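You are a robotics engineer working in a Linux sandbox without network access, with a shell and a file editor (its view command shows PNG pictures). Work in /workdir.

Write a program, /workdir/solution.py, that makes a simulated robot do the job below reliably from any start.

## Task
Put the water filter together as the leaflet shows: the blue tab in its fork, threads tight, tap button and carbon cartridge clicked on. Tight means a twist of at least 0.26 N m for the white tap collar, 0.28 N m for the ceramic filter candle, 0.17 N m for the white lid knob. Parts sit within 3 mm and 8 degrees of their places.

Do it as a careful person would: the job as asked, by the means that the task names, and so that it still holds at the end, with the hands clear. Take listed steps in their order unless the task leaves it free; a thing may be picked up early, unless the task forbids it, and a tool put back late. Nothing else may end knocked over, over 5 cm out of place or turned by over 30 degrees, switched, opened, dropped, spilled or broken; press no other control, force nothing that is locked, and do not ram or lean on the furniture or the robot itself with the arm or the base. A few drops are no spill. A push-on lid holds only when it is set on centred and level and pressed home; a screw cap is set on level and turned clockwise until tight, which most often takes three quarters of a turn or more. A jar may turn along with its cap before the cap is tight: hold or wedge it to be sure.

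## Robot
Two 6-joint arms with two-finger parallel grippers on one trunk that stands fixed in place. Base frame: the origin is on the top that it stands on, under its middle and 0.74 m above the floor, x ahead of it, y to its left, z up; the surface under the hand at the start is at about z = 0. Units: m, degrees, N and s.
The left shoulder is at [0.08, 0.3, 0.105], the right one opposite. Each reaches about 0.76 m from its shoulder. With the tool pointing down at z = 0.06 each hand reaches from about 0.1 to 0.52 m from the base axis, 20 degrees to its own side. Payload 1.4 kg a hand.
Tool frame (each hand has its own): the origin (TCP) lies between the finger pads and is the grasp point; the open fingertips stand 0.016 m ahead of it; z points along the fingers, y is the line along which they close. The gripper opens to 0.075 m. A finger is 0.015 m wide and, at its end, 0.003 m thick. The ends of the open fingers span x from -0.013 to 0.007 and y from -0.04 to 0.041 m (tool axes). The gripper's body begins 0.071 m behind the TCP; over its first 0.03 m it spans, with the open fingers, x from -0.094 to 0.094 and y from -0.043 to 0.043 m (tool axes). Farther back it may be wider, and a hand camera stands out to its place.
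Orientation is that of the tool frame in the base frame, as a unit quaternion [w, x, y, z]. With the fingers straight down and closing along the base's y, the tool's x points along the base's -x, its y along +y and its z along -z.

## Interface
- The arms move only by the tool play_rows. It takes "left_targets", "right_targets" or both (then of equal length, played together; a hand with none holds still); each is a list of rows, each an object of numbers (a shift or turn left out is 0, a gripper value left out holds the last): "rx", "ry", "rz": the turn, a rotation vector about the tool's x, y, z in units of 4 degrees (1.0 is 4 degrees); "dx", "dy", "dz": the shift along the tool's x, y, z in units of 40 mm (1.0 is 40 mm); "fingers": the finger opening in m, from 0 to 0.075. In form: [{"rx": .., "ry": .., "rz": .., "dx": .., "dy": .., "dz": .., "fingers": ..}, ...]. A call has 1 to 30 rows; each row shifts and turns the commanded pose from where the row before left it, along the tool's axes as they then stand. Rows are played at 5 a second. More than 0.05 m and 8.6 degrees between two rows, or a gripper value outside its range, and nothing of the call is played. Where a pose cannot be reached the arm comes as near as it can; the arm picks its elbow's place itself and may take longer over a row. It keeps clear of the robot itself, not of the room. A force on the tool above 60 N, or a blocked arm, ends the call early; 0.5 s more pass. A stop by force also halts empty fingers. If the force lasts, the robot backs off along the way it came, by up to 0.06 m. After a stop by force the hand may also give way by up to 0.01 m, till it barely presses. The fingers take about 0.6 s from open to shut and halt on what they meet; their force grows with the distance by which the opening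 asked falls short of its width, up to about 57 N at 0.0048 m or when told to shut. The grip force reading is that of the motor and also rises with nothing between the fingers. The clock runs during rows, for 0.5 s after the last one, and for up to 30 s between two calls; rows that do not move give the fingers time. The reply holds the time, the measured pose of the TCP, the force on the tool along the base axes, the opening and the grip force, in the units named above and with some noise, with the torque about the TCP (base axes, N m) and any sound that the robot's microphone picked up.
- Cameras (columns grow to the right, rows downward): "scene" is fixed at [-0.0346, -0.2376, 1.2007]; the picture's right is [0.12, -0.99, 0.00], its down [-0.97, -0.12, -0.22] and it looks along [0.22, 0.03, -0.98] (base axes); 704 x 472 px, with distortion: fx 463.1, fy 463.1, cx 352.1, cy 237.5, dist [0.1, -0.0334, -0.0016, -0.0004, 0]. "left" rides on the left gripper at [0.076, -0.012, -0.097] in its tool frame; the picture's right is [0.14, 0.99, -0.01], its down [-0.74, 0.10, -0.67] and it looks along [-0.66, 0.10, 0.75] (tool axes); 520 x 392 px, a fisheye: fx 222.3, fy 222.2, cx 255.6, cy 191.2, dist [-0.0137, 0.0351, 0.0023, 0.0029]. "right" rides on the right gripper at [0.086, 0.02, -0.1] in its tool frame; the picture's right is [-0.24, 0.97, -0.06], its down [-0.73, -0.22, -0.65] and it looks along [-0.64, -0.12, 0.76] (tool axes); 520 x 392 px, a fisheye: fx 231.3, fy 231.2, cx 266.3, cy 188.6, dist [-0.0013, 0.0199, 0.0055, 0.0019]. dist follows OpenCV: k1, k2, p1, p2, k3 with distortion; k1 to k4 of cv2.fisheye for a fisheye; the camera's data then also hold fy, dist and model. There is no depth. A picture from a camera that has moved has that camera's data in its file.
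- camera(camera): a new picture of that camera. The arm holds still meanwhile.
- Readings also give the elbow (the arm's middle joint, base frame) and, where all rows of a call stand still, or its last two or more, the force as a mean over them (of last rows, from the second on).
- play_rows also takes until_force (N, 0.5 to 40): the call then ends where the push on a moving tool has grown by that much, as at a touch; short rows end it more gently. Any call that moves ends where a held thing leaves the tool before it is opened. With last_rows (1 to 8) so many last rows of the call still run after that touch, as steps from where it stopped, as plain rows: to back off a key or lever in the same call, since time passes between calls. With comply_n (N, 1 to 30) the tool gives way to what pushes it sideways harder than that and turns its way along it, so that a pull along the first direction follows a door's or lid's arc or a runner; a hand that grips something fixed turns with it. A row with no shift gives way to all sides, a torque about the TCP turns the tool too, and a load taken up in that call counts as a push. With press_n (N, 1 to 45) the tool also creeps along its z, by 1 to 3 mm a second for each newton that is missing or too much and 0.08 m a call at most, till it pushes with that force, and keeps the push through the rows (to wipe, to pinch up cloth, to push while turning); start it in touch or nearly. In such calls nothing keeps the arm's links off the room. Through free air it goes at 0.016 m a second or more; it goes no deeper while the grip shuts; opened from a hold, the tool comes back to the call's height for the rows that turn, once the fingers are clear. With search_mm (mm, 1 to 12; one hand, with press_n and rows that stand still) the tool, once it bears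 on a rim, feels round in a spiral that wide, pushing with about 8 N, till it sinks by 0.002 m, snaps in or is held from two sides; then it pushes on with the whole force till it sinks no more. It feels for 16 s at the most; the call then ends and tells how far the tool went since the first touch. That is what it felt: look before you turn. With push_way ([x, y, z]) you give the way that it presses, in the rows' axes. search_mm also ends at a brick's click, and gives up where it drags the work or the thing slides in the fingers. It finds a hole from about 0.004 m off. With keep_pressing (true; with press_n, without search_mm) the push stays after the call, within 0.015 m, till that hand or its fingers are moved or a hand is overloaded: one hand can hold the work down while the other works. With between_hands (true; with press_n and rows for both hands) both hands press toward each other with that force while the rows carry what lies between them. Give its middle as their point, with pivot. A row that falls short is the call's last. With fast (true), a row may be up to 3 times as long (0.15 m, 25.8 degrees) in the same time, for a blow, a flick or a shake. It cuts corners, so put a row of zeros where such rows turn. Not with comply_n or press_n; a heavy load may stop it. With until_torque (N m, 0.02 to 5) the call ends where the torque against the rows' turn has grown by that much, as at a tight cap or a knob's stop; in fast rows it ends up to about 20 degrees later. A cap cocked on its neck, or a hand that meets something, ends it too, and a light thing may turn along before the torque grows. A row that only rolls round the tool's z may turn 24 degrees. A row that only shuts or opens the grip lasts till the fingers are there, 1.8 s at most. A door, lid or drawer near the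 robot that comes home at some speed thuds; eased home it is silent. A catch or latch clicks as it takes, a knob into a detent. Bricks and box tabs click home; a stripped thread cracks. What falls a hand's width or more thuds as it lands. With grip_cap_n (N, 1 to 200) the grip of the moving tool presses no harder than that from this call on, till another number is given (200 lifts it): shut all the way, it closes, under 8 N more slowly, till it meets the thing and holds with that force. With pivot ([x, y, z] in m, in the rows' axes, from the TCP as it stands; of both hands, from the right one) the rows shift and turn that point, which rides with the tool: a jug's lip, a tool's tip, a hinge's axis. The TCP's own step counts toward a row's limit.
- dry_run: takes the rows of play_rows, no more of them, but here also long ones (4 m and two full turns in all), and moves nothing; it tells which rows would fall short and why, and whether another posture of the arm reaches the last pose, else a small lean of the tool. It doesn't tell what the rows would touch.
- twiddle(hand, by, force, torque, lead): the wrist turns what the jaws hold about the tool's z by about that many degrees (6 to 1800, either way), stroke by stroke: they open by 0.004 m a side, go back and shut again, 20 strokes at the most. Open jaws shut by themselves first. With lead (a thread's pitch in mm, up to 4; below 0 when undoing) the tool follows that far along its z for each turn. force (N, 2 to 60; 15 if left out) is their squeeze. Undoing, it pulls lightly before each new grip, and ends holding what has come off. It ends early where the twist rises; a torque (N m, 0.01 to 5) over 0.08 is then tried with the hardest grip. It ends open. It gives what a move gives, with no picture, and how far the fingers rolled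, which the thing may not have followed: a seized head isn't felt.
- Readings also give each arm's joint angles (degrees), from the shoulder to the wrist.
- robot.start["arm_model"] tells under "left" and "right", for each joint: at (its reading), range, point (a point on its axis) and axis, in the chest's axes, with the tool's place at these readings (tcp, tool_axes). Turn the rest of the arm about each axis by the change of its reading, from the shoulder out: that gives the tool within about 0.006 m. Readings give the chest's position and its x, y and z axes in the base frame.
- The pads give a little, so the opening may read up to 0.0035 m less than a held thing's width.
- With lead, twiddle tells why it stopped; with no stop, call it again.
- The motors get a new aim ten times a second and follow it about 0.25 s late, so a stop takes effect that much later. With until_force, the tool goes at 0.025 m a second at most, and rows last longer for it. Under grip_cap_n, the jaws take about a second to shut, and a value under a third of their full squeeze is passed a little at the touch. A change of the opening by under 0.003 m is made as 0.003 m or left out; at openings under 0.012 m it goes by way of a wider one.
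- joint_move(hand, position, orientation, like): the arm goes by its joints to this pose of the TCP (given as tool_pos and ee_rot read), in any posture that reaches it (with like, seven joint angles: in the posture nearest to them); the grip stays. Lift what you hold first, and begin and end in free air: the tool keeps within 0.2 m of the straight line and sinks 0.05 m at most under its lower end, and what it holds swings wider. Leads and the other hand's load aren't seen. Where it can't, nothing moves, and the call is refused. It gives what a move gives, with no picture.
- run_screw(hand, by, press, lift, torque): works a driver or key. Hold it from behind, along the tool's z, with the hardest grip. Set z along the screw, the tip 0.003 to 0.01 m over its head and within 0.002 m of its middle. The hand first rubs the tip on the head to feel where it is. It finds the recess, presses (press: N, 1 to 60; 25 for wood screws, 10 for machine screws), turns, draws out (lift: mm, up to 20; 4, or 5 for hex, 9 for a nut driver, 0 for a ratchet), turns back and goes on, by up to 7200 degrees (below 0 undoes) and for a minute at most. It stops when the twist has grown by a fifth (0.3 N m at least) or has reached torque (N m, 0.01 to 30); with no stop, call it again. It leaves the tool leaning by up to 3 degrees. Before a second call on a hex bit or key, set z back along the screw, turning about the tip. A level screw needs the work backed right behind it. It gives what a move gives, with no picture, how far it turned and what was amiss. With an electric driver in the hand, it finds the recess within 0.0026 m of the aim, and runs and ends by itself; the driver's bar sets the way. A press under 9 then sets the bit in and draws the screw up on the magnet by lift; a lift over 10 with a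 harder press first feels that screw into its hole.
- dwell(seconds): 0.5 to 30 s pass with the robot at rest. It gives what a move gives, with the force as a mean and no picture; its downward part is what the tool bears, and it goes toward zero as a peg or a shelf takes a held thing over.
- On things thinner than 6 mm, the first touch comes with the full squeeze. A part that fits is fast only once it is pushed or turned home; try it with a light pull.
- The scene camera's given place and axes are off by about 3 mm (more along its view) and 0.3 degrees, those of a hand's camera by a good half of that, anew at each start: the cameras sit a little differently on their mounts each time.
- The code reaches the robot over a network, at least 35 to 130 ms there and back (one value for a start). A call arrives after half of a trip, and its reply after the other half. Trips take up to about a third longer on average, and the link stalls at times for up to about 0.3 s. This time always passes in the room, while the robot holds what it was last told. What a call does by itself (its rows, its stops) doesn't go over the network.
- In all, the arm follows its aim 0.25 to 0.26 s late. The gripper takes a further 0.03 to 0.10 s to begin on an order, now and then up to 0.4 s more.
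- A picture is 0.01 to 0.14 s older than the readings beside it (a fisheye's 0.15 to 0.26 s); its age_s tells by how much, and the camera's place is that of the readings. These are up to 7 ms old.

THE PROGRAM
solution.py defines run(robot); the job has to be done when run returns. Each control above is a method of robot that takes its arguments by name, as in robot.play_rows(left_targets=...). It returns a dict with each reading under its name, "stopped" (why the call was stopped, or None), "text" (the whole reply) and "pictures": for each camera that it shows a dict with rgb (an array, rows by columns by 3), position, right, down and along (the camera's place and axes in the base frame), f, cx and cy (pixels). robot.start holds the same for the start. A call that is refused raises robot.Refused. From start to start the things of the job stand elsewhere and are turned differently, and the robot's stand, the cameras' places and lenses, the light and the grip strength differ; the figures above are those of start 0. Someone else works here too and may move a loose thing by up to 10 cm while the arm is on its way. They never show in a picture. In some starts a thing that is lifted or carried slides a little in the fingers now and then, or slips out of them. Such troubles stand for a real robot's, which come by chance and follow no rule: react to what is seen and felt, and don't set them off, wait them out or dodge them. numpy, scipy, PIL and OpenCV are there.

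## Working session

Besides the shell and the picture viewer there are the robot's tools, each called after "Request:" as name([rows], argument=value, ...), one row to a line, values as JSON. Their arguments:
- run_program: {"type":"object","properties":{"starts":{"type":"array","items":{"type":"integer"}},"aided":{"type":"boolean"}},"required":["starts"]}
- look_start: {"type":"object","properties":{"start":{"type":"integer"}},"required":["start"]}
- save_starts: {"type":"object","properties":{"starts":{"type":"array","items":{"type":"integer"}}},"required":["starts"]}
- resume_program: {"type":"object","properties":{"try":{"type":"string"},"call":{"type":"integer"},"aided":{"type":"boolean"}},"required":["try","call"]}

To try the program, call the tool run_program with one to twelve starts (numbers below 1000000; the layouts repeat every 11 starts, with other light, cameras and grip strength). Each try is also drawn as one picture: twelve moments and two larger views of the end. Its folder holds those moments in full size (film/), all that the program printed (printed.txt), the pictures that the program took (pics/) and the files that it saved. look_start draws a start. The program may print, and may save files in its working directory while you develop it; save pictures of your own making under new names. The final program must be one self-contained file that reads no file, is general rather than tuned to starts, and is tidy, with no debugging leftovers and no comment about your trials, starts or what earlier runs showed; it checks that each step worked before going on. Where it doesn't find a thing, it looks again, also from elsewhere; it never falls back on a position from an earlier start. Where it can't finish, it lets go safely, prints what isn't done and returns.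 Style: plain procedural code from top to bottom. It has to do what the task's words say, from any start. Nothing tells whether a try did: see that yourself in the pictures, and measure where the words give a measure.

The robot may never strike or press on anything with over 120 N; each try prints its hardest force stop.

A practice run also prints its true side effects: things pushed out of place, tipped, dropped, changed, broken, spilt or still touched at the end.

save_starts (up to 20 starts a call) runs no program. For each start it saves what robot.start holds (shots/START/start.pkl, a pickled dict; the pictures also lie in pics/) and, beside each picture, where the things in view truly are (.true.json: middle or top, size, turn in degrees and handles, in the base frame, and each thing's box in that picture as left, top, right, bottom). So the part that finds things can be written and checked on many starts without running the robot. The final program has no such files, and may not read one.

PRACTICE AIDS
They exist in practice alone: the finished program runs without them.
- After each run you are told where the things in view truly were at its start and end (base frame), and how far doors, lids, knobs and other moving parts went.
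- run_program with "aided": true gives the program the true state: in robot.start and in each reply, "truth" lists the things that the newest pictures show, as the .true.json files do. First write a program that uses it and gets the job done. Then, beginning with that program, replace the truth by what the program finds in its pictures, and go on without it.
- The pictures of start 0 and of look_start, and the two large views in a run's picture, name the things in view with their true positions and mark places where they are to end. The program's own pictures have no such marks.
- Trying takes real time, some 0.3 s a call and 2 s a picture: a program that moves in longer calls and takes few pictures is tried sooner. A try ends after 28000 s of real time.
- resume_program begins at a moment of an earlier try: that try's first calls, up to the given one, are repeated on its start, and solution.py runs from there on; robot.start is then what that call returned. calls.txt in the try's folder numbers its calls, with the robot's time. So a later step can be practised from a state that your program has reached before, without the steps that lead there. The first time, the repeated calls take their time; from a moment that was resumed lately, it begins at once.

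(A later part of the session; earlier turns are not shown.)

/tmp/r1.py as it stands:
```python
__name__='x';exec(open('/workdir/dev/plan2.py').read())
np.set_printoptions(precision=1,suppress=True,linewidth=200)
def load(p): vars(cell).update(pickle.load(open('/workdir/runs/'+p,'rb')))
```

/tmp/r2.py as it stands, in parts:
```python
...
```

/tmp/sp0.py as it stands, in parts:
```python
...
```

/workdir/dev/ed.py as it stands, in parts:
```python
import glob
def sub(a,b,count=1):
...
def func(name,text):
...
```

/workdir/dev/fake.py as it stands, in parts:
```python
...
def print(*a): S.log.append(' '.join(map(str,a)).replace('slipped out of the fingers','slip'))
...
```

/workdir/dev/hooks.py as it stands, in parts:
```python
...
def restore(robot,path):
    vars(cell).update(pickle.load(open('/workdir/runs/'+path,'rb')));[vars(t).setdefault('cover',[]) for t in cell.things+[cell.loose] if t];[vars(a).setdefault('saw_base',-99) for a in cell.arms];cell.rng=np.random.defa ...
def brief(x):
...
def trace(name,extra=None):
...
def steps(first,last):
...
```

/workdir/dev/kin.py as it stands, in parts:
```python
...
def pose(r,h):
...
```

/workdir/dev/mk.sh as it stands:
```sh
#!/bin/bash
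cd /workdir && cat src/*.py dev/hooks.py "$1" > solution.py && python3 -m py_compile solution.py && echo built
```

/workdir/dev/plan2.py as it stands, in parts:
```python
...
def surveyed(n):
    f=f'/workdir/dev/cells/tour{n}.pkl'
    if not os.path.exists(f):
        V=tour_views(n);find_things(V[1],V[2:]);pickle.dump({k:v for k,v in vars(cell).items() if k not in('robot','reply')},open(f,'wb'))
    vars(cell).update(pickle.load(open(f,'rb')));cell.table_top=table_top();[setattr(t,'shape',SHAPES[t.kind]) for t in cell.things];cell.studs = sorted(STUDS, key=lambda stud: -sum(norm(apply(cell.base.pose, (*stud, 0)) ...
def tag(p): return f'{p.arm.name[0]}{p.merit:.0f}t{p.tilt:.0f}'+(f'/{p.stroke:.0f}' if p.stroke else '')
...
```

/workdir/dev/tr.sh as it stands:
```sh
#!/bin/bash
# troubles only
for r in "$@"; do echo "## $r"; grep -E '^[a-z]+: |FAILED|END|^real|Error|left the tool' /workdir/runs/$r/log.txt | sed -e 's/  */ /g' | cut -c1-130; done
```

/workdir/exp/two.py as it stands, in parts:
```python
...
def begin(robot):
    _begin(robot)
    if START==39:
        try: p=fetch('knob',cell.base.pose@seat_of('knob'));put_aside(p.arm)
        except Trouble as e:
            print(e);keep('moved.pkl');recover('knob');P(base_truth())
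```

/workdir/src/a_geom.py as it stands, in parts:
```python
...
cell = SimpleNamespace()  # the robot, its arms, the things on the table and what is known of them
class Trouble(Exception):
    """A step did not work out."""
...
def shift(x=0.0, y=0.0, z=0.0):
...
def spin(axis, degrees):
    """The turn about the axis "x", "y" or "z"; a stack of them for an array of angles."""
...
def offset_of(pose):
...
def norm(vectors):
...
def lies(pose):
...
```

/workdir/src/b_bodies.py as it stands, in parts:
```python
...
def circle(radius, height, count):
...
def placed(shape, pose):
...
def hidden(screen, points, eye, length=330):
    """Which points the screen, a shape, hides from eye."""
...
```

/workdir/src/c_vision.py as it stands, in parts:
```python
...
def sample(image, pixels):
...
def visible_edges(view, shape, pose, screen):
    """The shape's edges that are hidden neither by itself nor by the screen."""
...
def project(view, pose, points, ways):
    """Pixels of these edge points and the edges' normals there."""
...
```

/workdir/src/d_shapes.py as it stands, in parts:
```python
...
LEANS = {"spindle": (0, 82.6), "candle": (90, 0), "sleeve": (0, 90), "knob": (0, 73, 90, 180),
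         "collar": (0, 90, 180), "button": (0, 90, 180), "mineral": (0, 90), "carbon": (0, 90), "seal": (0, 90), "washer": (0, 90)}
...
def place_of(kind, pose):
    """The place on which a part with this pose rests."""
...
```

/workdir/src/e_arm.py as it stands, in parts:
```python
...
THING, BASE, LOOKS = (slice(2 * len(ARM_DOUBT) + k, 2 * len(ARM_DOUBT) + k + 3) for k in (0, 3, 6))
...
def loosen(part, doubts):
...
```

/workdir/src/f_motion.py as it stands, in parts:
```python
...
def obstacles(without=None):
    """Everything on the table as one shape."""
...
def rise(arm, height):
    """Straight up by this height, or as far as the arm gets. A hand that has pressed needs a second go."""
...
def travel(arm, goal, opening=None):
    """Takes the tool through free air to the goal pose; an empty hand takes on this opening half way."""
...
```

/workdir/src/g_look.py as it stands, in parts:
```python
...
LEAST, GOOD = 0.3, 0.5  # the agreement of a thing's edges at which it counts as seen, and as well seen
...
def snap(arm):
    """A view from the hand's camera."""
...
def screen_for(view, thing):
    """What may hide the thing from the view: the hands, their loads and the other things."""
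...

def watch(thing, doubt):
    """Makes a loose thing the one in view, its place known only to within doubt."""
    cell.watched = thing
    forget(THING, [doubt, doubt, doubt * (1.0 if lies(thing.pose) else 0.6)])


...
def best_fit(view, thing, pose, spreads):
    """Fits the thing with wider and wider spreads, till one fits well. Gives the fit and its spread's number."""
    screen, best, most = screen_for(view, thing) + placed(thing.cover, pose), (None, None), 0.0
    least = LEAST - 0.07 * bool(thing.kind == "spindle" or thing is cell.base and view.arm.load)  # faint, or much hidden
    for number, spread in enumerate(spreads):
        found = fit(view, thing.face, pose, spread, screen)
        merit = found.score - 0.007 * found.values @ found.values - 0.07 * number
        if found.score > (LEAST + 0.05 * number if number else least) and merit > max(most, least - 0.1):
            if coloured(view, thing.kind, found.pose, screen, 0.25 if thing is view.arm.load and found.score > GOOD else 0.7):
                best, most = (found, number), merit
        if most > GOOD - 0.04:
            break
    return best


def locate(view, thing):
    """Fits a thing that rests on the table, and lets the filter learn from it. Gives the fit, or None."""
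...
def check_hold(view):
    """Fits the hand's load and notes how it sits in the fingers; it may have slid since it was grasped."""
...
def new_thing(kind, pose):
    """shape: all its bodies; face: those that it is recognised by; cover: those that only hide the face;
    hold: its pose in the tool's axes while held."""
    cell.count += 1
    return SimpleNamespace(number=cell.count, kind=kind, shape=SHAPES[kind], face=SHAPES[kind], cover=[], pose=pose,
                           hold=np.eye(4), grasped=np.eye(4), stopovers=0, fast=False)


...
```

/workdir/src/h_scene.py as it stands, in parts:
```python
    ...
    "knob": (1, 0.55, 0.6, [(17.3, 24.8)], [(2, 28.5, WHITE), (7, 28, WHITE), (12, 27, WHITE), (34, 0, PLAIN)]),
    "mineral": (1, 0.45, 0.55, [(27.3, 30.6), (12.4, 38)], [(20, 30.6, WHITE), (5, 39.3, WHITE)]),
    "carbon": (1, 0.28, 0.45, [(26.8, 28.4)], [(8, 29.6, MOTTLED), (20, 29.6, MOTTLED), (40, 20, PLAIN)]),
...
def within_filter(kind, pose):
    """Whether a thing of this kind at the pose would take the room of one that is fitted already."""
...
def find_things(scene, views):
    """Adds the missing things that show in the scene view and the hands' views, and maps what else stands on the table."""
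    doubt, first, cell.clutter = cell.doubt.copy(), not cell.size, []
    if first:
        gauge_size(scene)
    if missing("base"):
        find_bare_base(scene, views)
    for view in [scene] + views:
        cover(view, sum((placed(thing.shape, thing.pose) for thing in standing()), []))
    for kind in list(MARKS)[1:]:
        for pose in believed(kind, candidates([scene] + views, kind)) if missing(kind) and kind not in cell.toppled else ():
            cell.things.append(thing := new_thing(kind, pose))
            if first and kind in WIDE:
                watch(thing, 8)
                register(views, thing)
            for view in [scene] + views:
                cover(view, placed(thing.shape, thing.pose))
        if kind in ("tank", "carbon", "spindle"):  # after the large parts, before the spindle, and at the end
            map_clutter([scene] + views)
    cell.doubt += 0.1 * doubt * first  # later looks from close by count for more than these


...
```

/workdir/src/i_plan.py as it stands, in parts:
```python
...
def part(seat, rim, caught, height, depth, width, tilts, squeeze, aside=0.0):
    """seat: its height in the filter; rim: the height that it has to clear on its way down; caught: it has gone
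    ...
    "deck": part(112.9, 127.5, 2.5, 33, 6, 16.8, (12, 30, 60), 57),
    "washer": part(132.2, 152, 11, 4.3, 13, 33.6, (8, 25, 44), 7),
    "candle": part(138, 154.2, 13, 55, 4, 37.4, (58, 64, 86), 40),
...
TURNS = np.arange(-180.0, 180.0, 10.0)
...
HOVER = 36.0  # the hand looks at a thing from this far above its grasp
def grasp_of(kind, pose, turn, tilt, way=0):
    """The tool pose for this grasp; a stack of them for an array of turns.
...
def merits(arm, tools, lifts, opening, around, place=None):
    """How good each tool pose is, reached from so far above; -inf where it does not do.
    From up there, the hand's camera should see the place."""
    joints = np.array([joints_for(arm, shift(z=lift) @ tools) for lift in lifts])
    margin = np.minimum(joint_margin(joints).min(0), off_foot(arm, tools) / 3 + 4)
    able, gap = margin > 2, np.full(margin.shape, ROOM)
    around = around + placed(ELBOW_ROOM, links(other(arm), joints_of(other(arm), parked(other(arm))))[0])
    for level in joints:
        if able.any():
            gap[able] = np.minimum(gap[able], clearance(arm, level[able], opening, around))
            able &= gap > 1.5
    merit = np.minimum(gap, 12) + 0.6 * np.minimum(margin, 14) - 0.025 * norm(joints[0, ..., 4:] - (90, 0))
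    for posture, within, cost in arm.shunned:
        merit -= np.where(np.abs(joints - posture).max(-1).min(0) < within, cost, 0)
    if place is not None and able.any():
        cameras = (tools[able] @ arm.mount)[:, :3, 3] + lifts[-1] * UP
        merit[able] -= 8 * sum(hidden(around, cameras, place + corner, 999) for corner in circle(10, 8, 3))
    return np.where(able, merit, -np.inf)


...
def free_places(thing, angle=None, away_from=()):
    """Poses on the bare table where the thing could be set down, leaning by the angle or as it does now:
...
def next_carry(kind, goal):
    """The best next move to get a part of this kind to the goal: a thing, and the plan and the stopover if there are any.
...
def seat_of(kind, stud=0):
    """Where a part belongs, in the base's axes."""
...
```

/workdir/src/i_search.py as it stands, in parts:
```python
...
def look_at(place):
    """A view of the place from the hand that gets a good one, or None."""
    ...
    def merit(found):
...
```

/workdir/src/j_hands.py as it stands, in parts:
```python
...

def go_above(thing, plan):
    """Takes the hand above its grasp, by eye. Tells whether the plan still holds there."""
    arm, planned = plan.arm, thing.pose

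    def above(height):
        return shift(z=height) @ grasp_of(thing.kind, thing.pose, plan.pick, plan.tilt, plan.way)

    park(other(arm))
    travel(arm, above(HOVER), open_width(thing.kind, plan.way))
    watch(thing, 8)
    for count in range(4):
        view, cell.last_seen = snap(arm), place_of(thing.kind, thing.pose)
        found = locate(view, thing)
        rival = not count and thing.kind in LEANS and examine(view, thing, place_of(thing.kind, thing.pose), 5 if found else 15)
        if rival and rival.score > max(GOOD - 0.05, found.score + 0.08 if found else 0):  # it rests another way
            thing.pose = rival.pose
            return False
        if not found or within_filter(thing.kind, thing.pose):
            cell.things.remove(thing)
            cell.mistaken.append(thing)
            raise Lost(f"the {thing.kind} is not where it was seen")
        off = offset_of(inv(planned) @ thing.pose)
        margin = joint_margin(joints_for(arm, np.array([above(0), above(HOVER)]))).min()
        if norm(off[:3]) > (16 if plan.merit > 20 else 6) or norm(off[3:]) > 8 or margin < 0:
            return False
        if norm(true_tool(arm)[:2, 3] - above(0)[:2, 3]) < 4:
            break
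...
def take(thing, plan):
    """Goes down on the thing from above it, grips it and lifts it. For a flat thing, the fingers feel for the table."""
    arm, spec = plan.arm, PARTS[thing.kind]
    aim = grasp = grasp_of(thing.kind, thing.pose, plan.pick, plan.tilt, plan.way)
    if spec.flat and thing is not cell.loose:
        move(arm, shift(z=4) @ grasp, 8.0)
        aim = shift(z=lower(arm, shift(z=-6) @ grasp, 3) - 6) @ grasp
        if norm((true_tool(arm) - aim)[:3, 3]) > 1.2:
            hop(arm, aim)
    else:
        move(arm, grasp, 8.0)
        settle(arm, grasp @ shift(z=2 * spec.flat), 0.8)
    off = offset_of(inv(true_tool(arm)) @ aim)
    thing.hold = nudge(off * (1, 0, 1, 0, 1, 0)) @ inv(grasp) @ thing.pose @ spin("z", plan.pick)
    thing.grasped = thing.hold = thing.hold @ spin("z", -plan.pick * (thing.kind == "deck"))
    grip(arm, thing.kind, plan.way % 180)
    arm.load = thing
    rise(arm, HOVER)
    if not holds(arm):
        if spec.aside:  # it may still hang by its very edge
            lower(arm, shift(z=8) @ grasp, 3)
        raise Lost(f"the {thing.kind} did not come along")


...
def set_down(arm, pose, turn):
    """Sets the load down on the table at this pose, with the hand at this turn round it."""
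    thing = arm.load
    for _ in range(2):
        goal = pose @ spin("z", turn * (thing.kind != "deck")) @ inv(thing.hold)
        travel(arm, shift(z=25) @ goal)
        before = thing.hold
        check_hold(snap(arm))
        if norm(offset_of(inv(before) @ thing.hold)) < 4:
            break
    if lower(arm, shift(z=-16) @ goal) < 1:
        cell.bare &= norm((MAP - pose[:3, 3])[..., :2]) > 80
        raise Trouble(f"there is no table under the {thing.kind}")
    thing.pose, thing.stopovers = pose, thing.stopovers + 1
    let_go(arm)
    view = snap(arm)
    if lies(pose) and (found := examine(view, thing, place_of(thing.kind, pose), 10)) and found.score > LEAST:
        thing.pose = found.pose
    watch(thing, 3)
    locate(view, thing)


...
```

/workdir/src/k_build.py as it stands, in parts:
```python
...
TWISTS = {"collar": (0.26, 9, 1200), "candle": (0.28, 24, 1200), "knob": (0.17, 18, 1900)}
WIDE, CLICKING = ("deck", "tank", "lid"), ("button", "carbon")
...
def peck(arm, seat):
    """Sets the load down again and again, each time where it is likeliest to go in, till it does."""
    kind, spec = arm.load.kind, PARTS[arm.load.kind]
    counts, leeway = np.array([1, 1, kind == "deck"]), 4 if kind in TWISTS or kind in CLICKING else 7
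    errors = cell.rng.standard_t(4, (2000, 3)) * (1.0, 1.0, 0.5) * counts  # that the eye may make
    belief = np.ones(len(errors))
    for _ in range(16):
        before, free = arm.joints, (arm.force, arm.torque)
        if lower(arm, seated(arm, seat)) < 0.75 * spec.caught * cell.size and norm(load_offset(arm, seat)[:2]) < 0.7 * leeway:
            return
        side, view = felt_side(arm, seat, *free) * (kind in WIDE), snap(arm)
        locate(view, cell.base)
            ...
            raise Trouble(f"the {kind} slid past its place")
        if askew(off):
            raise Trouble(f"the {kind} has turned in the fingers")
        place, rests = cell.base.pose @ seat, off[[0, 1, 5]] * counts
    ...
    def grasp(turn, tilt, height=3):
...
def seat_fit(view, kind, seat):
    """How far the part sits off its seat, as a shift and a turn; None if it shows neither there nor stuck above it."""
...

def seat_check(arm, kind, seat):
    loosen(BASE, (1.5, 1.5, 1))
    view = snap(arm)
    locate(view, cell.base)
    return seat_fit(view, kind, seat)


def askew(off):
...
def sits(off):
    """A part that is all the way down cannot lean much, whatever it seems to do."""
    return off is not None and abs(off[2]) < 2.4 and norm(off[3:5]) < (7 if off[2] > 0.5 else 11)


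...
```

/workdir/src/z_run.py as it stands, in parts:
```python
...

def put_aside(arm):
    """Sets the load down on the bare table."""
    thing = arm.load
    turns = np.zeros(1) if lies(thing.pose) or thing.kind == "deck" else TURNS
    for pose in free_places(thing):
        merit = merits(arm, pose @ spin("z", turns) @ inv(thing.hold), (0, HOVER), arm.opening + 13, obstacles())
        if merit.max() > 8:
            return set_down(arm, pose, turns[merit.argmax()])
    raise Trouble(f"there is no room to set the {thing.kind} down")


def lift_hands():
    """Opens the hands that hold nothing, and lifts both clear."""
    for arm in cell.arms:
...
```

```bash
cd /workdir && cat > /tmp/ed1.py <<'E'
exec(open('/workdir/dev/ed.py').read())
# few edges of a covered base
sub('''    view = snap(arm)
    locate(view, cell.base)
    return seat_fit(view, kind, seat)''','''    view, base = snap(arm), cell.base
    points, ways, weights = visible_edges(view, base.face, base.pose, screen_for(view, base) + placed(base.cover, base.pose))
    if len(points) and weights @ sample(view.valid, project(view, base.pose, points, ways)[0][None])[0] > 40:
        locate(view, base)
    return seat_fit(view, kind, seat)''')
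sub('''def seat_check(arm, kind, seat):
''','''def seat_check(arm, kind, seat):
    """Looks how the part sits. The filter is found anew first, if enough of it shows."""
''')
sub("off is not None and abs(off[2]) < 2.4 and","off is not None and -4 < off[2] < 2.4 and")
# mineral
sub('"mineral": (1, 0.45, 0.55,','"mineral": (1, 0.45, 0.44,')
# washer
sub('"washer": part(132.2, 152, 11,','"washer": part(132.2, 152, 18,')
sub('4 if kind in TWISTS or kind in CLICKING else 7','4 if kind in (*TWISTS, *CLICKING, "washer") else 7')
sub('''        if askew(off):
            raise Trouble(f"the {kind} has turned in the fingers")''','''        if askew(off) or spec.flat and norm(off[3:5]) > 17:
            raise Trouble(f"the {kind} has turned in the fingers")''')
# line of sight
sub('''        merit[able] -= 8 * sum(hidden(around, cameras, place + corner, 999) for corner in circle(10, 8, 3))''',
'''        opaque = [dict(body, clear=False) for body in around]  # glass dims what lies behind it
        merit[able] -= 8 * sum(hidden(opaque, cameras, place + corner, 999) for corner in circle(10, 8, 3))''')
# second opinion
sub('''    watch(thing, 8)
    for count in range(4):''','''    watch(thing, 3 if thing.faint else 8)
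    for count in range(4):''')
sub('''        if not found or within_filter(thing.kind, thing.pose):
            cell.things.remove(thing)''','''        if not found and not thing.faint and shows_from_elsewhere(arm, thing):
            thing.faint = True
            return False
        if not found or within_filter(thing.kind, thing.pose):
            cell.things.remove(thing)''')
sub('''def go_above(thing, plan):''','''def shows_from_elsewhere(arm, thing):
    """Whether a small thing that this hand's camera misses shows at its place from another side."""
    arm.shunned.append((arm.joints, 20, 10))
    view = thing.kind in LEANS and look_at(place_of(thing.kind, thing.pose))
    return bool(view and locate(view, thing))


def go_above(thing, plan):''')
sub('''    least = LEAST - 0.07 * bool(thing.kind == "spindle" or thing is cell.base and view.arm.load)  # faint, or much hidden''',
'''    least = LEAST - 0.07 * bool(thing.kind == "spindle" or thing is cell.base and view.arm.load) - 0.11 * thing.faint''')
sub("stopovers=0, fast=False)","stopovers=0, fast=False, faint=False)")
sub('''    hold: its pose in the tool's axes while held."""''','''    hold: its pose in the tool's axes while held; faint: it shows badly from above its grasp."""''')
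sub('''    arm.load = thing
    rise(arm, HOVER)''','''    arm.load, thing.faint = thing, False
    rise(arm, HOVER)''')
sub("[vars(t).setdefault('cover',[]) for t in","[(vars(t).setdefault('cover',[]),vars(t).setdefault('faint',False)) for t in")
E
python3 /tmp/ed1.py && sed -n '/^def distances/,/^def /p' src/b_bodies.py; grep -n "set_down\|no room\|washer:" runs/076_start71/log.txt | cut -c1-200 | head -20
```

```text
def distances(shape, points, most=FAR):
    """How far each point lies outside the shape, up to most."""
    flat = points.reshape(-1, 3)
    nearest = np.full(len(flat), most)
    for body in shape:
        size = size_of(body["pose"])
        middle = apply(body["pose"], (body["low"] + body["high"]) / 2)
        near = np.flatnonzero(np.abs(flat[:, 1] - middle[1]) < size * norm(body["high"] - body["low"]) / 2 + most)
        local = apply(inv(body["pose"]), flat[near])
        within = np.all((local > body["low"] - most) & (local < body["high"] + most), -1)
        near, local = near[within], local[within]
        if "planes" in body:
            found = (local @ body["planes"][:, :3].T + body["planes"][:, 3]).max(1)
        elif "map" in body:
            cells = ((local[:, :2] - body["low"][:2]) / PITCH + 0.5).astype(int).clip(0, np.array(body["map"].shape) - 1)
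            found = np.maximum(body["map"][cells[:, 0], cells[:, 1]], local[:, 2] - body["high"][2])
        else:
            cells = (np.stack([local[:, 2] - body["low"][2] + FAR, np.hypot(local[:, 0], local[:, 1])]) * 5 + 0.5).astype(int)
            found = body["grid"].take(np.ravel_multi_index(cells, body["grid"].shape, mode="clip")).astype(float)
        found = np.maximum(found, 0.4 * found + 5) if body.get("guarded") else found  # the robot itself keeps off it
        nearest[near] = np.minimum(nearest[near], found * size)
    return nearest.reshape(points.shape[:-1])


def body_outline(body, eye, spacing):
32:[178|279] set_down left [140.    0.   -4.8] -80.0 -> None
341:washer: the washer did not sit well
345:[698|1089] set_down left [140.   0.  -5.] -80.0 -> None
388:washer: the washer did not sit well
392:[799|1242] set_down left [140.   0.  -5.] -80.0 -> None
409:washer: the washer does not show in the fingers
413:[840|1312] set_down left [140.   0.  -5.] -80.0 -> None
491:washer: the washer does not go into its place
493:washer: there is no room to set the washer down
520:    raise Trouble(f"there is no room to set the {thing.kind} down")
521:<run_path>.Trouble: there is no room to set the washer down
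```

```bash
cd /workdir && sed -n '405,425p;484,495p' runs/076_start71/log.txt | cut -c1-220; cat > /tmp/e2.py <<'E'
exec(open('/tmp/r1.py').read())
load('076_start71/s8.pkl')
for t in cell.things: t.faint=False
w=[t for t in cell.things if t.kind=='washer'][0];arm=cell.arms[0];arm.load=w;arm.opening=30
for tilt in (8,24,44):
  for piv in (-30,-23,-15,0,15,23,30):
    w.hold=inv(grasp_of('washer',w.pose,0.,tilt))@w.pose
    w.hold=shift(z=12)@spin('y',piv)@shift(z=-12)@w.hold
    out=[]
    for lifts in ((0,HOVER),(5,HOVER),(10,HOVER)):
        out.append(max([merits(arm,pose@spin('z',TURNS)@inv(w.hold),lifts,43,obstacles()).max() for pose,_ in zip(free_places(w),range(4))]))
    print(tilt,piv,np.array(out))
E
python3 /tmp/e2.py
```

```text
[820|1271] off_seat view [ 22.6  39.1 132.2] -> [ 1.2 -0.3 24.2  0.1  2.1 -0.3]
[823|1279] lower left [390.7 216.9 127.8] -> 15.2 F[1.  0.1 5.7] T[-0.03, 0.04, 0.04] o28.8 z143.0
[823|1279] felt_side left [ 22.6  39.1 132.2] [ 1.3 -0.3  1.9] [ 0.  0. -0.] -> [ 0.  -0.2]
[824|1279] check_hold view -> None slid [-0.3  0.3 -0.1  0.2  0.4  0. ]
washer: the washer does not show in the fingers
[832|1292] survey -> view missing []
[835|1300] check_hold view -> None slid [-0.3  0.3 -0.1  0.2  0.4  0. ]
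[837|1308] lower left [139.2   3.5  -4.6] -> 15.1 F[-0.8  2.7  5.4] T[0.03, -0.07, 0.04] o28.3 z10.5
[840|1312] set_down left [140.   0.  -5.] -80.0 -> None
[840|1312] next_carry washer [395.1 215.6 111.3] -> (washer[136.   3.  -5.] plan(left w0 t24 -80>80 sFalse m20) None)
[845|1316] examine view washer[136.   3.  -5.] [136.1   3.4  -5. ] 5 -> fit(0.85 v0.0 l0)
[846|1316] go_above washer[136.   3.  -5.] plan(left w0 t24 -80>80 sFalse m20) -> True
[849|1323] lower left [135.5   6.4   5.6] 3 -> 5.3 F[0.  0.5 5.2] T[0.0, 0.15, -0.05] o45.4 z10.9
[850|1326] grip left washer 0 -> None F[-0.4  1.2  5.2] T[0.03, 0.03, 0.01] o26.6 z10.6
[854|1330] check_hold view -> fit(0.71 v0.6 l1) slid [ 0.3  0.1  0.5 -0.  -0.9  0. ]
[854|1330] off_seat view [ 22.6  39.1 132.2] -> [-1.6  5.2 36.4  0.2 -0.7  0.2]
[856|1333] check_hold view -> fit(0.74 v0.6 l0) slid [ 0.2  0.2  0.5 -0.  -0.8  0. ]
[856|1333] off_seat view [ 22.6  39.1 132.2] -> [ 0.8 -3.8 28.6  0.1 -0.1  0.1]
[858|1336] check_hold view -> fit(0.74 v0.6 l0) slid [ 0.2  0.2  0.5 -0.  -0.8  0. ]
[858|1336] off_seat view [ 22.6  39.1 132.2] -> [-1.7  0.9 25.5 -0.  -0.1 -0.1]
[860|1338] check_hold view -> fit(0.73 v0.7 l1) slid [ 0.2  0.2  0.6  0.  -0.8  0. ]
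[913|1450] felt_side left [ 22.6  39.1 132.2] [ 1.5 -0.9  0.3] [-0. -0.  0.] -> [-0.1  0. ]
[914|1450] check_hold view -> fit(0.67 v1.1 l23) slid [-0.2  0.1  0.2  0.4  2.4 -0.1]
[914|1450] off_seat view [ 22.6  39.1 132.2] -> [ 0.3  1.7 19.2  1.4 23.3  1.5]
[916|1456] lower left [390.4 216.3 122.9] -> 18.5 F[ 0.8 -0.7  5.1] T[0.02, 0.05, 0.01] o28.3 z141.4
[916|1456] felt_side left [ 22.6  39.1 132.2] [2.2 0.6 1. ] [0. 0. 0.] -> [-0.1 -0. ]
[917|1456] check_hold view -> fit(0.66 v1.1 l23) slid [-0.2 -0.   0.3  0.5  2.4 -0.1]
[917|1456] off_seat view [ 22.6  39.1 132.2] -> [ 5.7 -1.3 19.2  1.6 23.3  1.4]
washer: the washer does not go into its place
[926|1469] survey -> view missing []
washer: there is no room to set the washer down
[926|1469] FAILED washer Trouble('the washer could not be fitted')
[934|1478] survey -> view missing []
8 -30 [17.4 19.1 19.1]
8 -23 [18.  19.3 19.3]
8 -15 [19.6 20.3 20.3]
8 0 [19.3 20.4 20.4]
8 15 [17.8 20.4 20.4]
8 23 [17.1 20.4 20.4]
8 30 [16.6 20.4 20.4]
24 -30 [20.3 20.3 20.3]
24 -23 [20.3 20.4 20.4]
24 -15 [20.  20.4 20.4]
24 0 [18.5 20.4 20.4]
24 15 [17.3 20.4 20.4]
24 23 [-inf 13.8 18.8]
24 30 [-inf -inf -inf]
44 -30 [20.4 20.4 20.4]
44 -23 [20.4 20.4 20.4]
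44 -15 [20.  20.4 20.4]
44 0 [18.1 20.4 20.4]
44 15 [-inf -inf -inf]
44 23 [-inf -inf -inf]
44 30 [-inf -inf -inf]
```

```bash
cd /workdir && cat > /tmp/ed2.py <<'E'
exec(open('/workdir/dev/ed.py').read())
sub('''    for _ in range(2):
        goal = pose @ spin("z", turn * (thing.kind != "deck")) @ inv(thing.hold)
        travel(arm, shift(z=25) @ goal)
        before = thing.hold
        check_hold(snap(arm))
        if norm(offset_of(inv(before) @ thing.hold)) < 4:
            break
''','''    turned = pose @ spin("z", turn * (thing.kind != "deck"))
    goal = turned @ inv(thing.hold)
    travel(arm, shift(z=25) @ goal)
    check_hold(snap(arm))
    better = turned @ inv(thing.hold)
    if norm(offset_of(inv(goal) @ better)) > 4 and merits(arm, better[None], (10, 25), arm.opening, obstacles()) > -np.inf:
        travel(arm, shift(z=25) @ (goal := better))
''')
func('put_aside','''
def put_aside(arm):
    """Sets the load down on the bare table; if it has slid too far for that, with the hand as it was at the grasp."""
    thing = arm.load
    turns = np.zeros(1) if lies(thing.pose) or thing.kind == "deck" else TURNS
    for hold in (thing.hold, thing.taken):
        for pose in free_places(thing):
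            merit = merits(arm, pose @ spin("z", turns) @ inv(hold), (0, HOVER), arm.opening + 13, obstacles())
            if merit.max() > 8:
                thing.hold = hold
                return set_down(arm, pose, turns[merit.argmax()])
    raise Trouble(f"there is no room to set the {thing.kind} down")
''')
sub("    thing.grasped = thing.hold = thing.hold @ spin(","    thing.taken = thing.grasped = thing.hold = thing.hold @ spin(")
E
python3 /tmp/ed2.py && cat /tmp/x2.py; dev/tr.sh 076_start7{2,3,4,5,6,7,9} 076_start8{0,1} 2>&1 | cut -c1-220
```

```text
_way_to=way_to
def way_to(arm,goal,opening,nearer=0):
    if nearer: S.log.append(f"near{nearer}");return _way_to(arm,goal,opening,nearer)
    try: return _way_to(arm,goal,opening)
    except Trouble:
        os.makedirs('/tmp/ways',exist_ok=True);n=len(os.listdir('/tmp/ways'))
        pickle.dump(({k:v for k,v in vars(cell).items() if k not in('robot','reply')},arm.name,goal,opening,callers()[1][:4]),open(f'/tmp/ways/{seed}_{S.step}_{n}.pkl','wb'));raise
## 076_start72
seal: the seal did not sit well
candle: the tank is not where it was seen
[1019|1765] >> stopped in row 3 (left hand): the held thing left the tool; the commanded pose is now the measured one
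tank: the tank slipped out of the fingers
knob: the robot is in its left arm's way
[1334|2303] END failed []
real 4814 MB 373 cpu 454 {'play_rows': [483, 1199, 1457], 'dry_run': [193, 110, 0], 'camera': [293, 189, 0], 'play_rows+press': [1
## 076_start73
spindle: the spindle is not where it was seen
spindle: the spindle is not where it was seen
spindle: the spindle is not where it was seen
spindle: the spindle is not where it was seen
spindle: the spindle is not where it was seen
[572|774] FAILED spindle Trouble('the spindle could not be fitted')
[588|796] >> stopped in row 3 (left hand): the held thing left the tool; the commanded pose is now the measured one
mineral: the mineral slipped out of the fingers
candle: the left arm was stopped on its way
candle: the robot is in its left arm's way
[1588|2548] END failed ['spindle']
real 5367 MB 376 cpu 555 {'play_rows': [578, 1471, 1818], 'dry_run': [301, 149, 0], 'camera': [374, 226, 0], 'play_rows+press': [1
## 076_start74
[1040|1841] END failed []
real 4977 MB 352 cpu 330 {'play_rows': [349, 1131, 978], 'dry_run': [100, 57, 0], 'camera': [223, 146, 0], 'play_rows+press': [178
## 076_start75
seal: the seal did not sit well
lid: the lid did not sit well
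[1377|2352] END failed []
real 5943 MB 361 cpu 474 {'play_rows': [480, 1601, 1338], 'dry_run': [118, 79, 0], 'camera': [292, 186, 0], 'play_rows+press': [26
## 076_start76
[1134|1978] END failed []
real 5166 MB 350 cpu 411 {'play_rows': [394, 1371, 1127], 'dry_run': [107, 71, 0], 'camera': [245, 162, 0], 'play_rows+press': [19
## 076_start77
[639|1150] >> stopped in row 13 (right hand): the held thing left the tool; the commanded pose is now the measured one
candle: the candle slipped out of the fingers
[1021|1920] END failed []
real 4672 MB 354 cpu 376 {'play_rows': [359, 1099, 1087], 'dry_run': [108, 76, 0], 'camera': [220, 156, 0], 'play_rows+press': [15
## 076_start79
[1066|1948] END failed []
real 4573 MB 349 cpu 378 {'play_rows': [358, 964, 1050], 'dry_run': [110, 74, 0], 'camera': [232, 164, 0], 'play_rows+press': [150
## 076_start80
mineral: no mineral is to be seen
knob: the knob is not where it was seen
[1315|2333] END failed []
real 5459 MB 388 cpu 563 {'play_rows': [466, 1342, 1518], 'dry_run': [200, 150, 0], 'camera': [296, 196, 0], 'play_rows+press': [1
## 076_start81
seal: the seal did not sit well
[175|265] >> stopped in row 3 (left hand): the held thing left the tool; the commanded pose is now the measured one
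seal: the seal slipped out of the fingers
seal: the seal did not sit well
[783|1312] >> stopped in row 3 (left hand): the held thing left the tool; the commanded pose is now the measured one
candle: the candle slipped out of the fingers
[1237|2209] END failed []
real 5063 MB 347 cpu 431 {'play_rows': [421, 1154, 1238], 'dry_run': [139, 82, 0], 'camera': [263, 173, 0], 'play_rows+press': [16
```

```bash
cd /workdir && grep -n "KEPT s1\|spindle" runs/076_start73/log.txt | head -8 | cut -c1-200; cat > /tmp/e3.py <<'E'
exec(open('/tmp/r1.py').read())
load('076_start73/s1.pkl')
for t in cell.things: t.faint=False
t0=time.time();t,p,s=next_carry('spindle',cell.base.pose@seat_of('spindle'));print(t.pose[:3,3],p.arm.name,p.tilt,p.pick,p.put,p.merit,s is None,time.time()-t0)
print([(t.kind,t.pose[:2,3]) for t in cell.things if t.kind=='tank'])
E
python3 /tmp/e3.py; time python3 dev/fake.py "[3]" "exec(open('/tmp/x2.py').read())" 2>&1 | tail -5 | cut -c1-400
```

```text
31:[166|240] KEPT s1.pkl
32:[166|240] === STEP 1 ('spindle', 0)
33:[166|240] next_carry spindle [225.4 213.   50.9] -> (spindle[493. 262.  -1.] plan(left w0 t16 -70>80 sFalse m30) None)
34:[169|246] examine view spindle[493. 262.  -1.] [493.2 262.3  -0.7] 15 -> fit(0.20 v1.6 l83)
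35:spindle: the spindle is not where it was seen
37:[254|341] next_carry spindle [225.4 213.   50.9] -> (spindle[ 263. -302.   -1.] plan(right w0 t36 40>-170 sFalse m30) None)
39:[274|375] examine view spindle[ 263. -302.   -1.] [ 262.8 -301.9   -0.6] 15 -> fit(0.27 v2.1 l83)
40:spindle: the spindle is not where it was seen
[493.2 262.3  -0.7] left 16.0 -10.0 80.0 30.145189937866462 True 0.18480348587036133
[('tank', array([490.5, 392.5]))]
  File "/workdir/src/j_hands.py", line 75, in go_above
    watch(thing, 3 if thing.faint else 8)
                      ^^^^^^^^^^^
AttributeError: 'types.SimpleNamespace' object has no attribute 'faint'. Did you mean: 'fast'?
 1s  | 
real	0m1.178s
user	0m1.065s
sys	0m0.111s
```

```bash
cd /workdir && sed -i "s/\[setattr(t,'shape',SHAPES\[t.kind\]) for t in cell.things\]/[(setattr(t,'shape',SHAPES[t.kind]),setattr(t,'faint',False)) for t in cell.things]/" dev/plan2.py && time python3 dev/fake.py "[3]" "exec(open('/tmp/x2.py').read())" 2>&1 | tail -5 | cut -c1-400
cat > exp/t1.py <<'E'
def experiment(robot):
    restore(robot,'076_start73/s1.pkl')
    global next_carry
    _n=next_carry;count=[0]
    def nc(kind,goal):
        t,p,s=_n(kind,goal);count[0]+=1
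        if count[0]<3: p.pick=-70.;p.tilt=16.;p.put=80.;p.arm=cell.arms[0]
        return t,p,s
    next_carry=nc
    trace('shows_from_elsewhere');trace('locate')
    steps(1,2)
ATTEMPTS=2
E
dev/mk.sh exp/t1.py
```

```text
  File "/workdir/src/c_vision.py", line 79, in visible_edges
    points, ways, weights = outline(shape, apply(inv(pose), view.pose[:3, 3]), 3.5 / view.f)
                                                                                     ^^^^^^
AttributeError: 'types.SimpleNamespace' object has no attribute 'f'
 2s  | 
built
real	0m2.118s
user	0m2.032s
sys	0m0.087s
```

```bash
cd /workdir && cat > /tmp/ed3.py <<'E'
exec(open('/workdir/dev/ed.py').read())
func('seat_check','''
def seat_check(arm, kind, seat):
    """Looks how the part sits. The filter is found anew first, if enough of it shows."""
    loosen(BASE, (1.5, 1.5, 1))
    view = snap(arm)
    if edges_in_view(view, cell.base) > 40:
        locate(view, cell.base)
    return seat_fit(view, kind, seat)
''')
sub('''def watch(thing, doubt):''','''def edges_in_view(view, thing):
    """How many of the edge points that the thing is recognised by lie open in the picture."""
    points, ways, weights = visible_edges(view, thing.face, thing.pose, screen_for(view, thing) + placed(thing.cover, thing.pose))
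    return len(points) and weights @ sample(view.valid, project(view, thing.pose, points, ways)[0][None])[0]


def watch(thing, doubt):''')
E
python3 /tmp/ed3.py; grep -n "^def \|^[a-z_]*=" dev/fake.py | cut -c1-150
```

```text
3:__name__='x';exec(open('/workdir/dev/plan2.py').read());cv2.setNumThreads(1)
8:def callers():
13:def dense(shape,key):
17:def check(arm,Q,ops):
63:def sink(arm,d):
67:def lower(arm,goal,force=4):
71:def press(arm,f,rows): return sink(arm,90)
72:def snap(arm): return SimpleNamespace(arm=arm,pose=true_tool(arm)@arm.mount)
74:def free_pose(t,p,spread,angle):
79:def locate(view,t):
83:def check_hold(view):
87:def examine(*a): return None
88:def seat_fit(*a): return np.zeros(6)
89:def find_again(kinds):
97:_best_drag=best_drag;_drag=drag
98:def best_drag(t): S.drag=_best_drag(t);return S.drag
99:def drag(t):
102:def print(*a): S.log.append(' '.join(map(str,a)).replace('slipped out of the fingers','slip'))
103:def job(seed):
```

```bash
cd /workdir && sed -i '87i def edges_in_view(*a): return 100' dev/fake.py && time python3 dev/fake.py "[3]" "exec(open('/tmp/x2.py').read())" 2>&1 | tail -5 | cut -c1-400; dev/mk.sh exp/t1.py
```

```text
3 L53 ok 39s candle: the candle slip; fell [463. 183.] 0; moved candle[441. 169.] | washer:lower/peck/put_in/place:hand:base=-2
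built
real	0m39.636s
user	0m39.426s
sys	0m0.135s
```

Request:
resume_program(try="076_start73", call=166, aided=true)

```text
start 73: the program ran to its end; ended at 290 s after 31 calls; force stops 0; side effects: none; picture: runs/077_start73/film.png
truly, at the start (base frame, m): filter base middle [0.366, 0.205, 0.061], turned -110.0 degrees; red tap seal middle [0.138, 0.043, 0.0], turned -23.0 degrees; tap spindle middle [0.492, 0.26, 0.028], turned 59.0 degrees; mineral stone cartridge middle [0.135, 0.426, 0.017], turned -68.0 degrees; candle deck middle [0.456, -0.036, 0.02], turned -99.0 degrees; black rubber washer middle [0.228, 0.446, 0.0], turned 98.0 degrees; blue mesh sleeve middle [0.394, 0.592, 0.032], turned 59.0 degrees; black rubber washer middle [0.457, -0.215, 0.0], turned 81.0 degrees; blue mesh sleeve middle [0.267, -0.164, 0.032], turned -127.0 degrees; black rubber washer middle [0.336, 0.021, 0.0], turned -161.0 degrees; blue mesh sleeve middle [0.189, -0.253, 0.032], turned -16.0 degrees; clear upper tank middle [0.491, 0.39, 0.055], turned -95.0 degrees; blue filter lid middle [0.689, 0.572, 0.021], turned -67.0 degrees; white tap collar middle [0.308, 0.3, 0.008], turned -58.0 degrees; blue tap button middle [0.167, 0.339, 0.007], turned 124.0 degrees; black carbon cartridge middle [0.259, 0.62, 0.012], turned -8.0 degrees
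truly, at the end (base frame, m): filter base middle [0.312, 0.172, 0.061], turned -111.0 degrees; red tap seal middle [0.225, 0.213, 0.072], turned 38.0 degrees; tap spindle middle [0.225, 0.213, 0.081], turned 98.0 degrees; mineral stone cartridge middle [0.135, 0.426, 0.017], turned -68.0 degrees; candle deck middle [0.456, -0.036, 0.02], turned -99.0 degrees; black rubber washer middle [0.228, 0.446, 0.0], turned 98.0 degrees; blue mesh sleeve middle [0.394, 0.592, 0.032], turned 59.0 degrees; black rubber washer middle [0.457, -0.215, 0.0], turned 81.0 degrees; blue mesh sleeve middle [0.267, -0.164, 0.032], turned -127.0 degrees; black rubber washer middle [0.336, 0.021, 0.0], turned -161.0 degrees; blue mesh sleeve middle [0.189, -0.253, 0.032], turned -16.0 degrees; clear upper tank middle [0.491, 0.39, 0.055], turned -95.0 degrees; blue filter lid middle [0.689, 0.572, 0.021], turned -67.0 degrees; white tap collar middle [0.308, 0.3, 0.008], turned -58.0 degrees; blue tap button middle [0.167, 0.339, 0.007], turned 124.0 degrees; black carbon cartridge middle [0.259, 0.62, 0.012], turned -8.0 degrees
```

```bash
cd /workdir; cut -c1-170 runs/077_start73/log.txt | head -24
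```

```text
[166|241] === STEP 1 ('spindle', 0)
[166|241] next_carry spindle [225.4 213.   50.9] -> (spindle[493. 262.  -1.] plan(left w0 t16 -10>80 sFalse m30) None)
[169|244] locate view spindle[493. 262.  -1.] -> None
[169|244] examine view spindle[493. 262.  -1.] [493.2 262.3  -0.7] 15 -> fit(0.19 v2.2 l83)
[172|252] look_at [493.2 262.3  -0.7] -> view
[172|252] locate view spindle[493. 262.  -1.] -> fit(0.39 v0.3 l0)
[172|252] shows_from_elsewhere left spindle[493. 262.  -1.] -> True
[172|252] go_above spindle[493. 262.  -1.] plan(left w0 t16 -70>80 sFalse m30) -> False
[172|252] next_carry spindle [225.4 213.   50.9] -> (spindle[493. 262.  -1.] plan(left w0 t16 -10>80 sFalse m30) None)
[175|257] locate view spindle[493. 263.  -1.] -> fit(0.20 v0.5 l1)
[175|257] examine view spindle[493. 263.  -1.] [492.9 262.5  -0.8] 5 -> fit(0.20 v0.2 l0)
[176|257] go_above spindle[493. 263.  -1.] plan(left w0 t16 -70>80 sFalse m30) -> True
[181|265] grip left spindle 0 -> None F[-0.6  0.1 -0.3] T[0.03, 0.0, 0.03] o8.4 z59.2
[185|270] locate view base[338. 170.  -1.] -> fit(0.61 v0.6 l0)
[185|270] check_hold view -> fit(0.55 v0.5 l0) slid [ 0.5 -0.1 -0.2 -0.  -0.5 -0. ]
[185|270] off_seat view [   0.  -124.1   53.2] -> [ 0.4 -0.8 49.9  0.1 -0.4  0.1]
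[187|272] locate view base[338. 170.  -1.] -> fit(0.61 v0.9 l0)
[187|272] check_hold view -> fit(0.53 v0.7 l1) slid [-0.  -0.1 -0.2 -0.1  0.2  0. ]
[187|272] off_seat view [   0.  -124.1   53.2] -> [-1.5  0.7 41.9  0.4  0.9  0.3]
[189|274] locate view base[338. 170.  -1.] -> fit(0.60 v0.7 l0)
[189|274] check_hold view -> fit(0.51 v0.6 l0) slid [ 0.1 -0.1 -0.3 -0.1 -0.1  0. ]
[189|274] off_seat view [   0.  -124.1   53.2] -> [-0.   0.3 39.  -0.3 -0.3 -0.1]
[194|287] lower left [221.2 214.9 110.5] -> 1.0 F[-0.5 -0.1  4.9] T[0.06, 0.04, -0.01] o8.4 z111.5
[194|287] IN by readings [-0.8  0.1  1.  -0.4 -0.1 -0.1]
```

```bash
cd /workdir && cat src/*.py > solution.py && python3 -m py_compile solution.py && sed -n 1,32p solution.py && python3 - <<'E'
import ast,builtins
src=open('/workdir/solution.py').read();t=ast.parse(src)
names={n.id for n in ast.walk(t) if isinstance(n,ast.Name) and isinstance(n.ctx,ast.Load)}
defs={n.name for n in ast.walk(t) if isinstance(n,(ast.FunctionDef,ast.ClassDef))}
stored={n.id for n in ast.walk(t) if isinstance(n,ast.Name) and isinstance(n.ctx,ast.Store)}|{a.arg for n in ast.walk(t) if isinstance(n,ast.arguments) for a in n.args+n.kwonlyargs+[x for x in (n.vararg,n.kwarg) if x]}
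imp={(a.asname or a.name).split('.')[0] for n in ast.walk(t) if isinstance(n,(ast.Import,ast.ImportFrom)) for a in n.names}
print('unused',(defs|stored|imp)-names);print('undefined',names-defs-stored-imp-set(dir(builtins)))
print(max(map(len,src.split('\n'))),len(src.split('\n')))
E
cp solution.py old/plain_a.py; cp -r src old/v19; free -m | head -2; ps aux --sort=-rss | head -5 | cut -c1-150
```

```text
"""Puts the water filter together in the leaflet's order. Lengths are in mm, angles in degrees."""
import re
from contextlib import suppress
from types import SimpleNamespace

import cv2
import numpy as np
from numpy.linalg import inv
from scipy import ndimage
from scipy.spatial import ConvexHull
from scipy.spatial.transform import Rotation
from scipy.special import expit, softmax

UP = np.array([0.0, 0.0, 1.0])
cell = SimpleNamespace()  # the robot, its arms, the things on the table and what is known of them


class Trouble(Exception):
    """A step did not work out."""


class Lost(Trouble):
    """A thing is not where it was last seen."""


# ---------------------------------------------------------------- poses
# A pose is a 4 x 4 matrix. A thing's pose also holds its size against the shapes given below.

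def shift(x=0.0, y=0.0, z=0.0):
    pose = np.eye(4)
    pose[:3, 3] = x, y, z
    return pose
unused {'wrap', '_'}
undefined {'trouble', 'refusal'}
138 2454
               total        used        free      shared  buff/cache   available
Mem:            3983         368        3430          13         443        3615
USER       PID %CPU %MEM    VSZ   RSS TTY      STAT START   TIME COMMAND
root         1  0.5  0.3  66072 13852 ?        S<Ll Jan04   4:06 /process_api --firecracker-init --addr 0.0.0.0:2024 --max-ws-buffer-size 32768 --bloc
agent    14298  0.0  0.1   7112  4212 ?        R    09:18   0:00 ps aux --sort=-rss
agent     4776  0.0  0.0   5904  3400 ?        Ss   Jan04   0:00 bash /dev/fd/3
```

```bash
cd /workdir && sed -n '/^def wrap/,/^def /p' src/a_geom.py; grep -l "wrap(" dev/*.py /tmp/r1.py /tmp/r2.py /tmp/sp0.py 2>/dev/null | tr '\n' ' '; python3 -c "
exec(open('/workdir/dev/ed.py').read());func('wrap','')" && cat src/*.py > solution.py && python3 -m py_compile solution.py && python3 -c "import solution; print('ok')" && cp solution.py old/plain_a.py
```

```text
def wrap(degrees):
    return (degrees + 180.0) % 360.0 - 180.0


def bearing(vector):
ok
```

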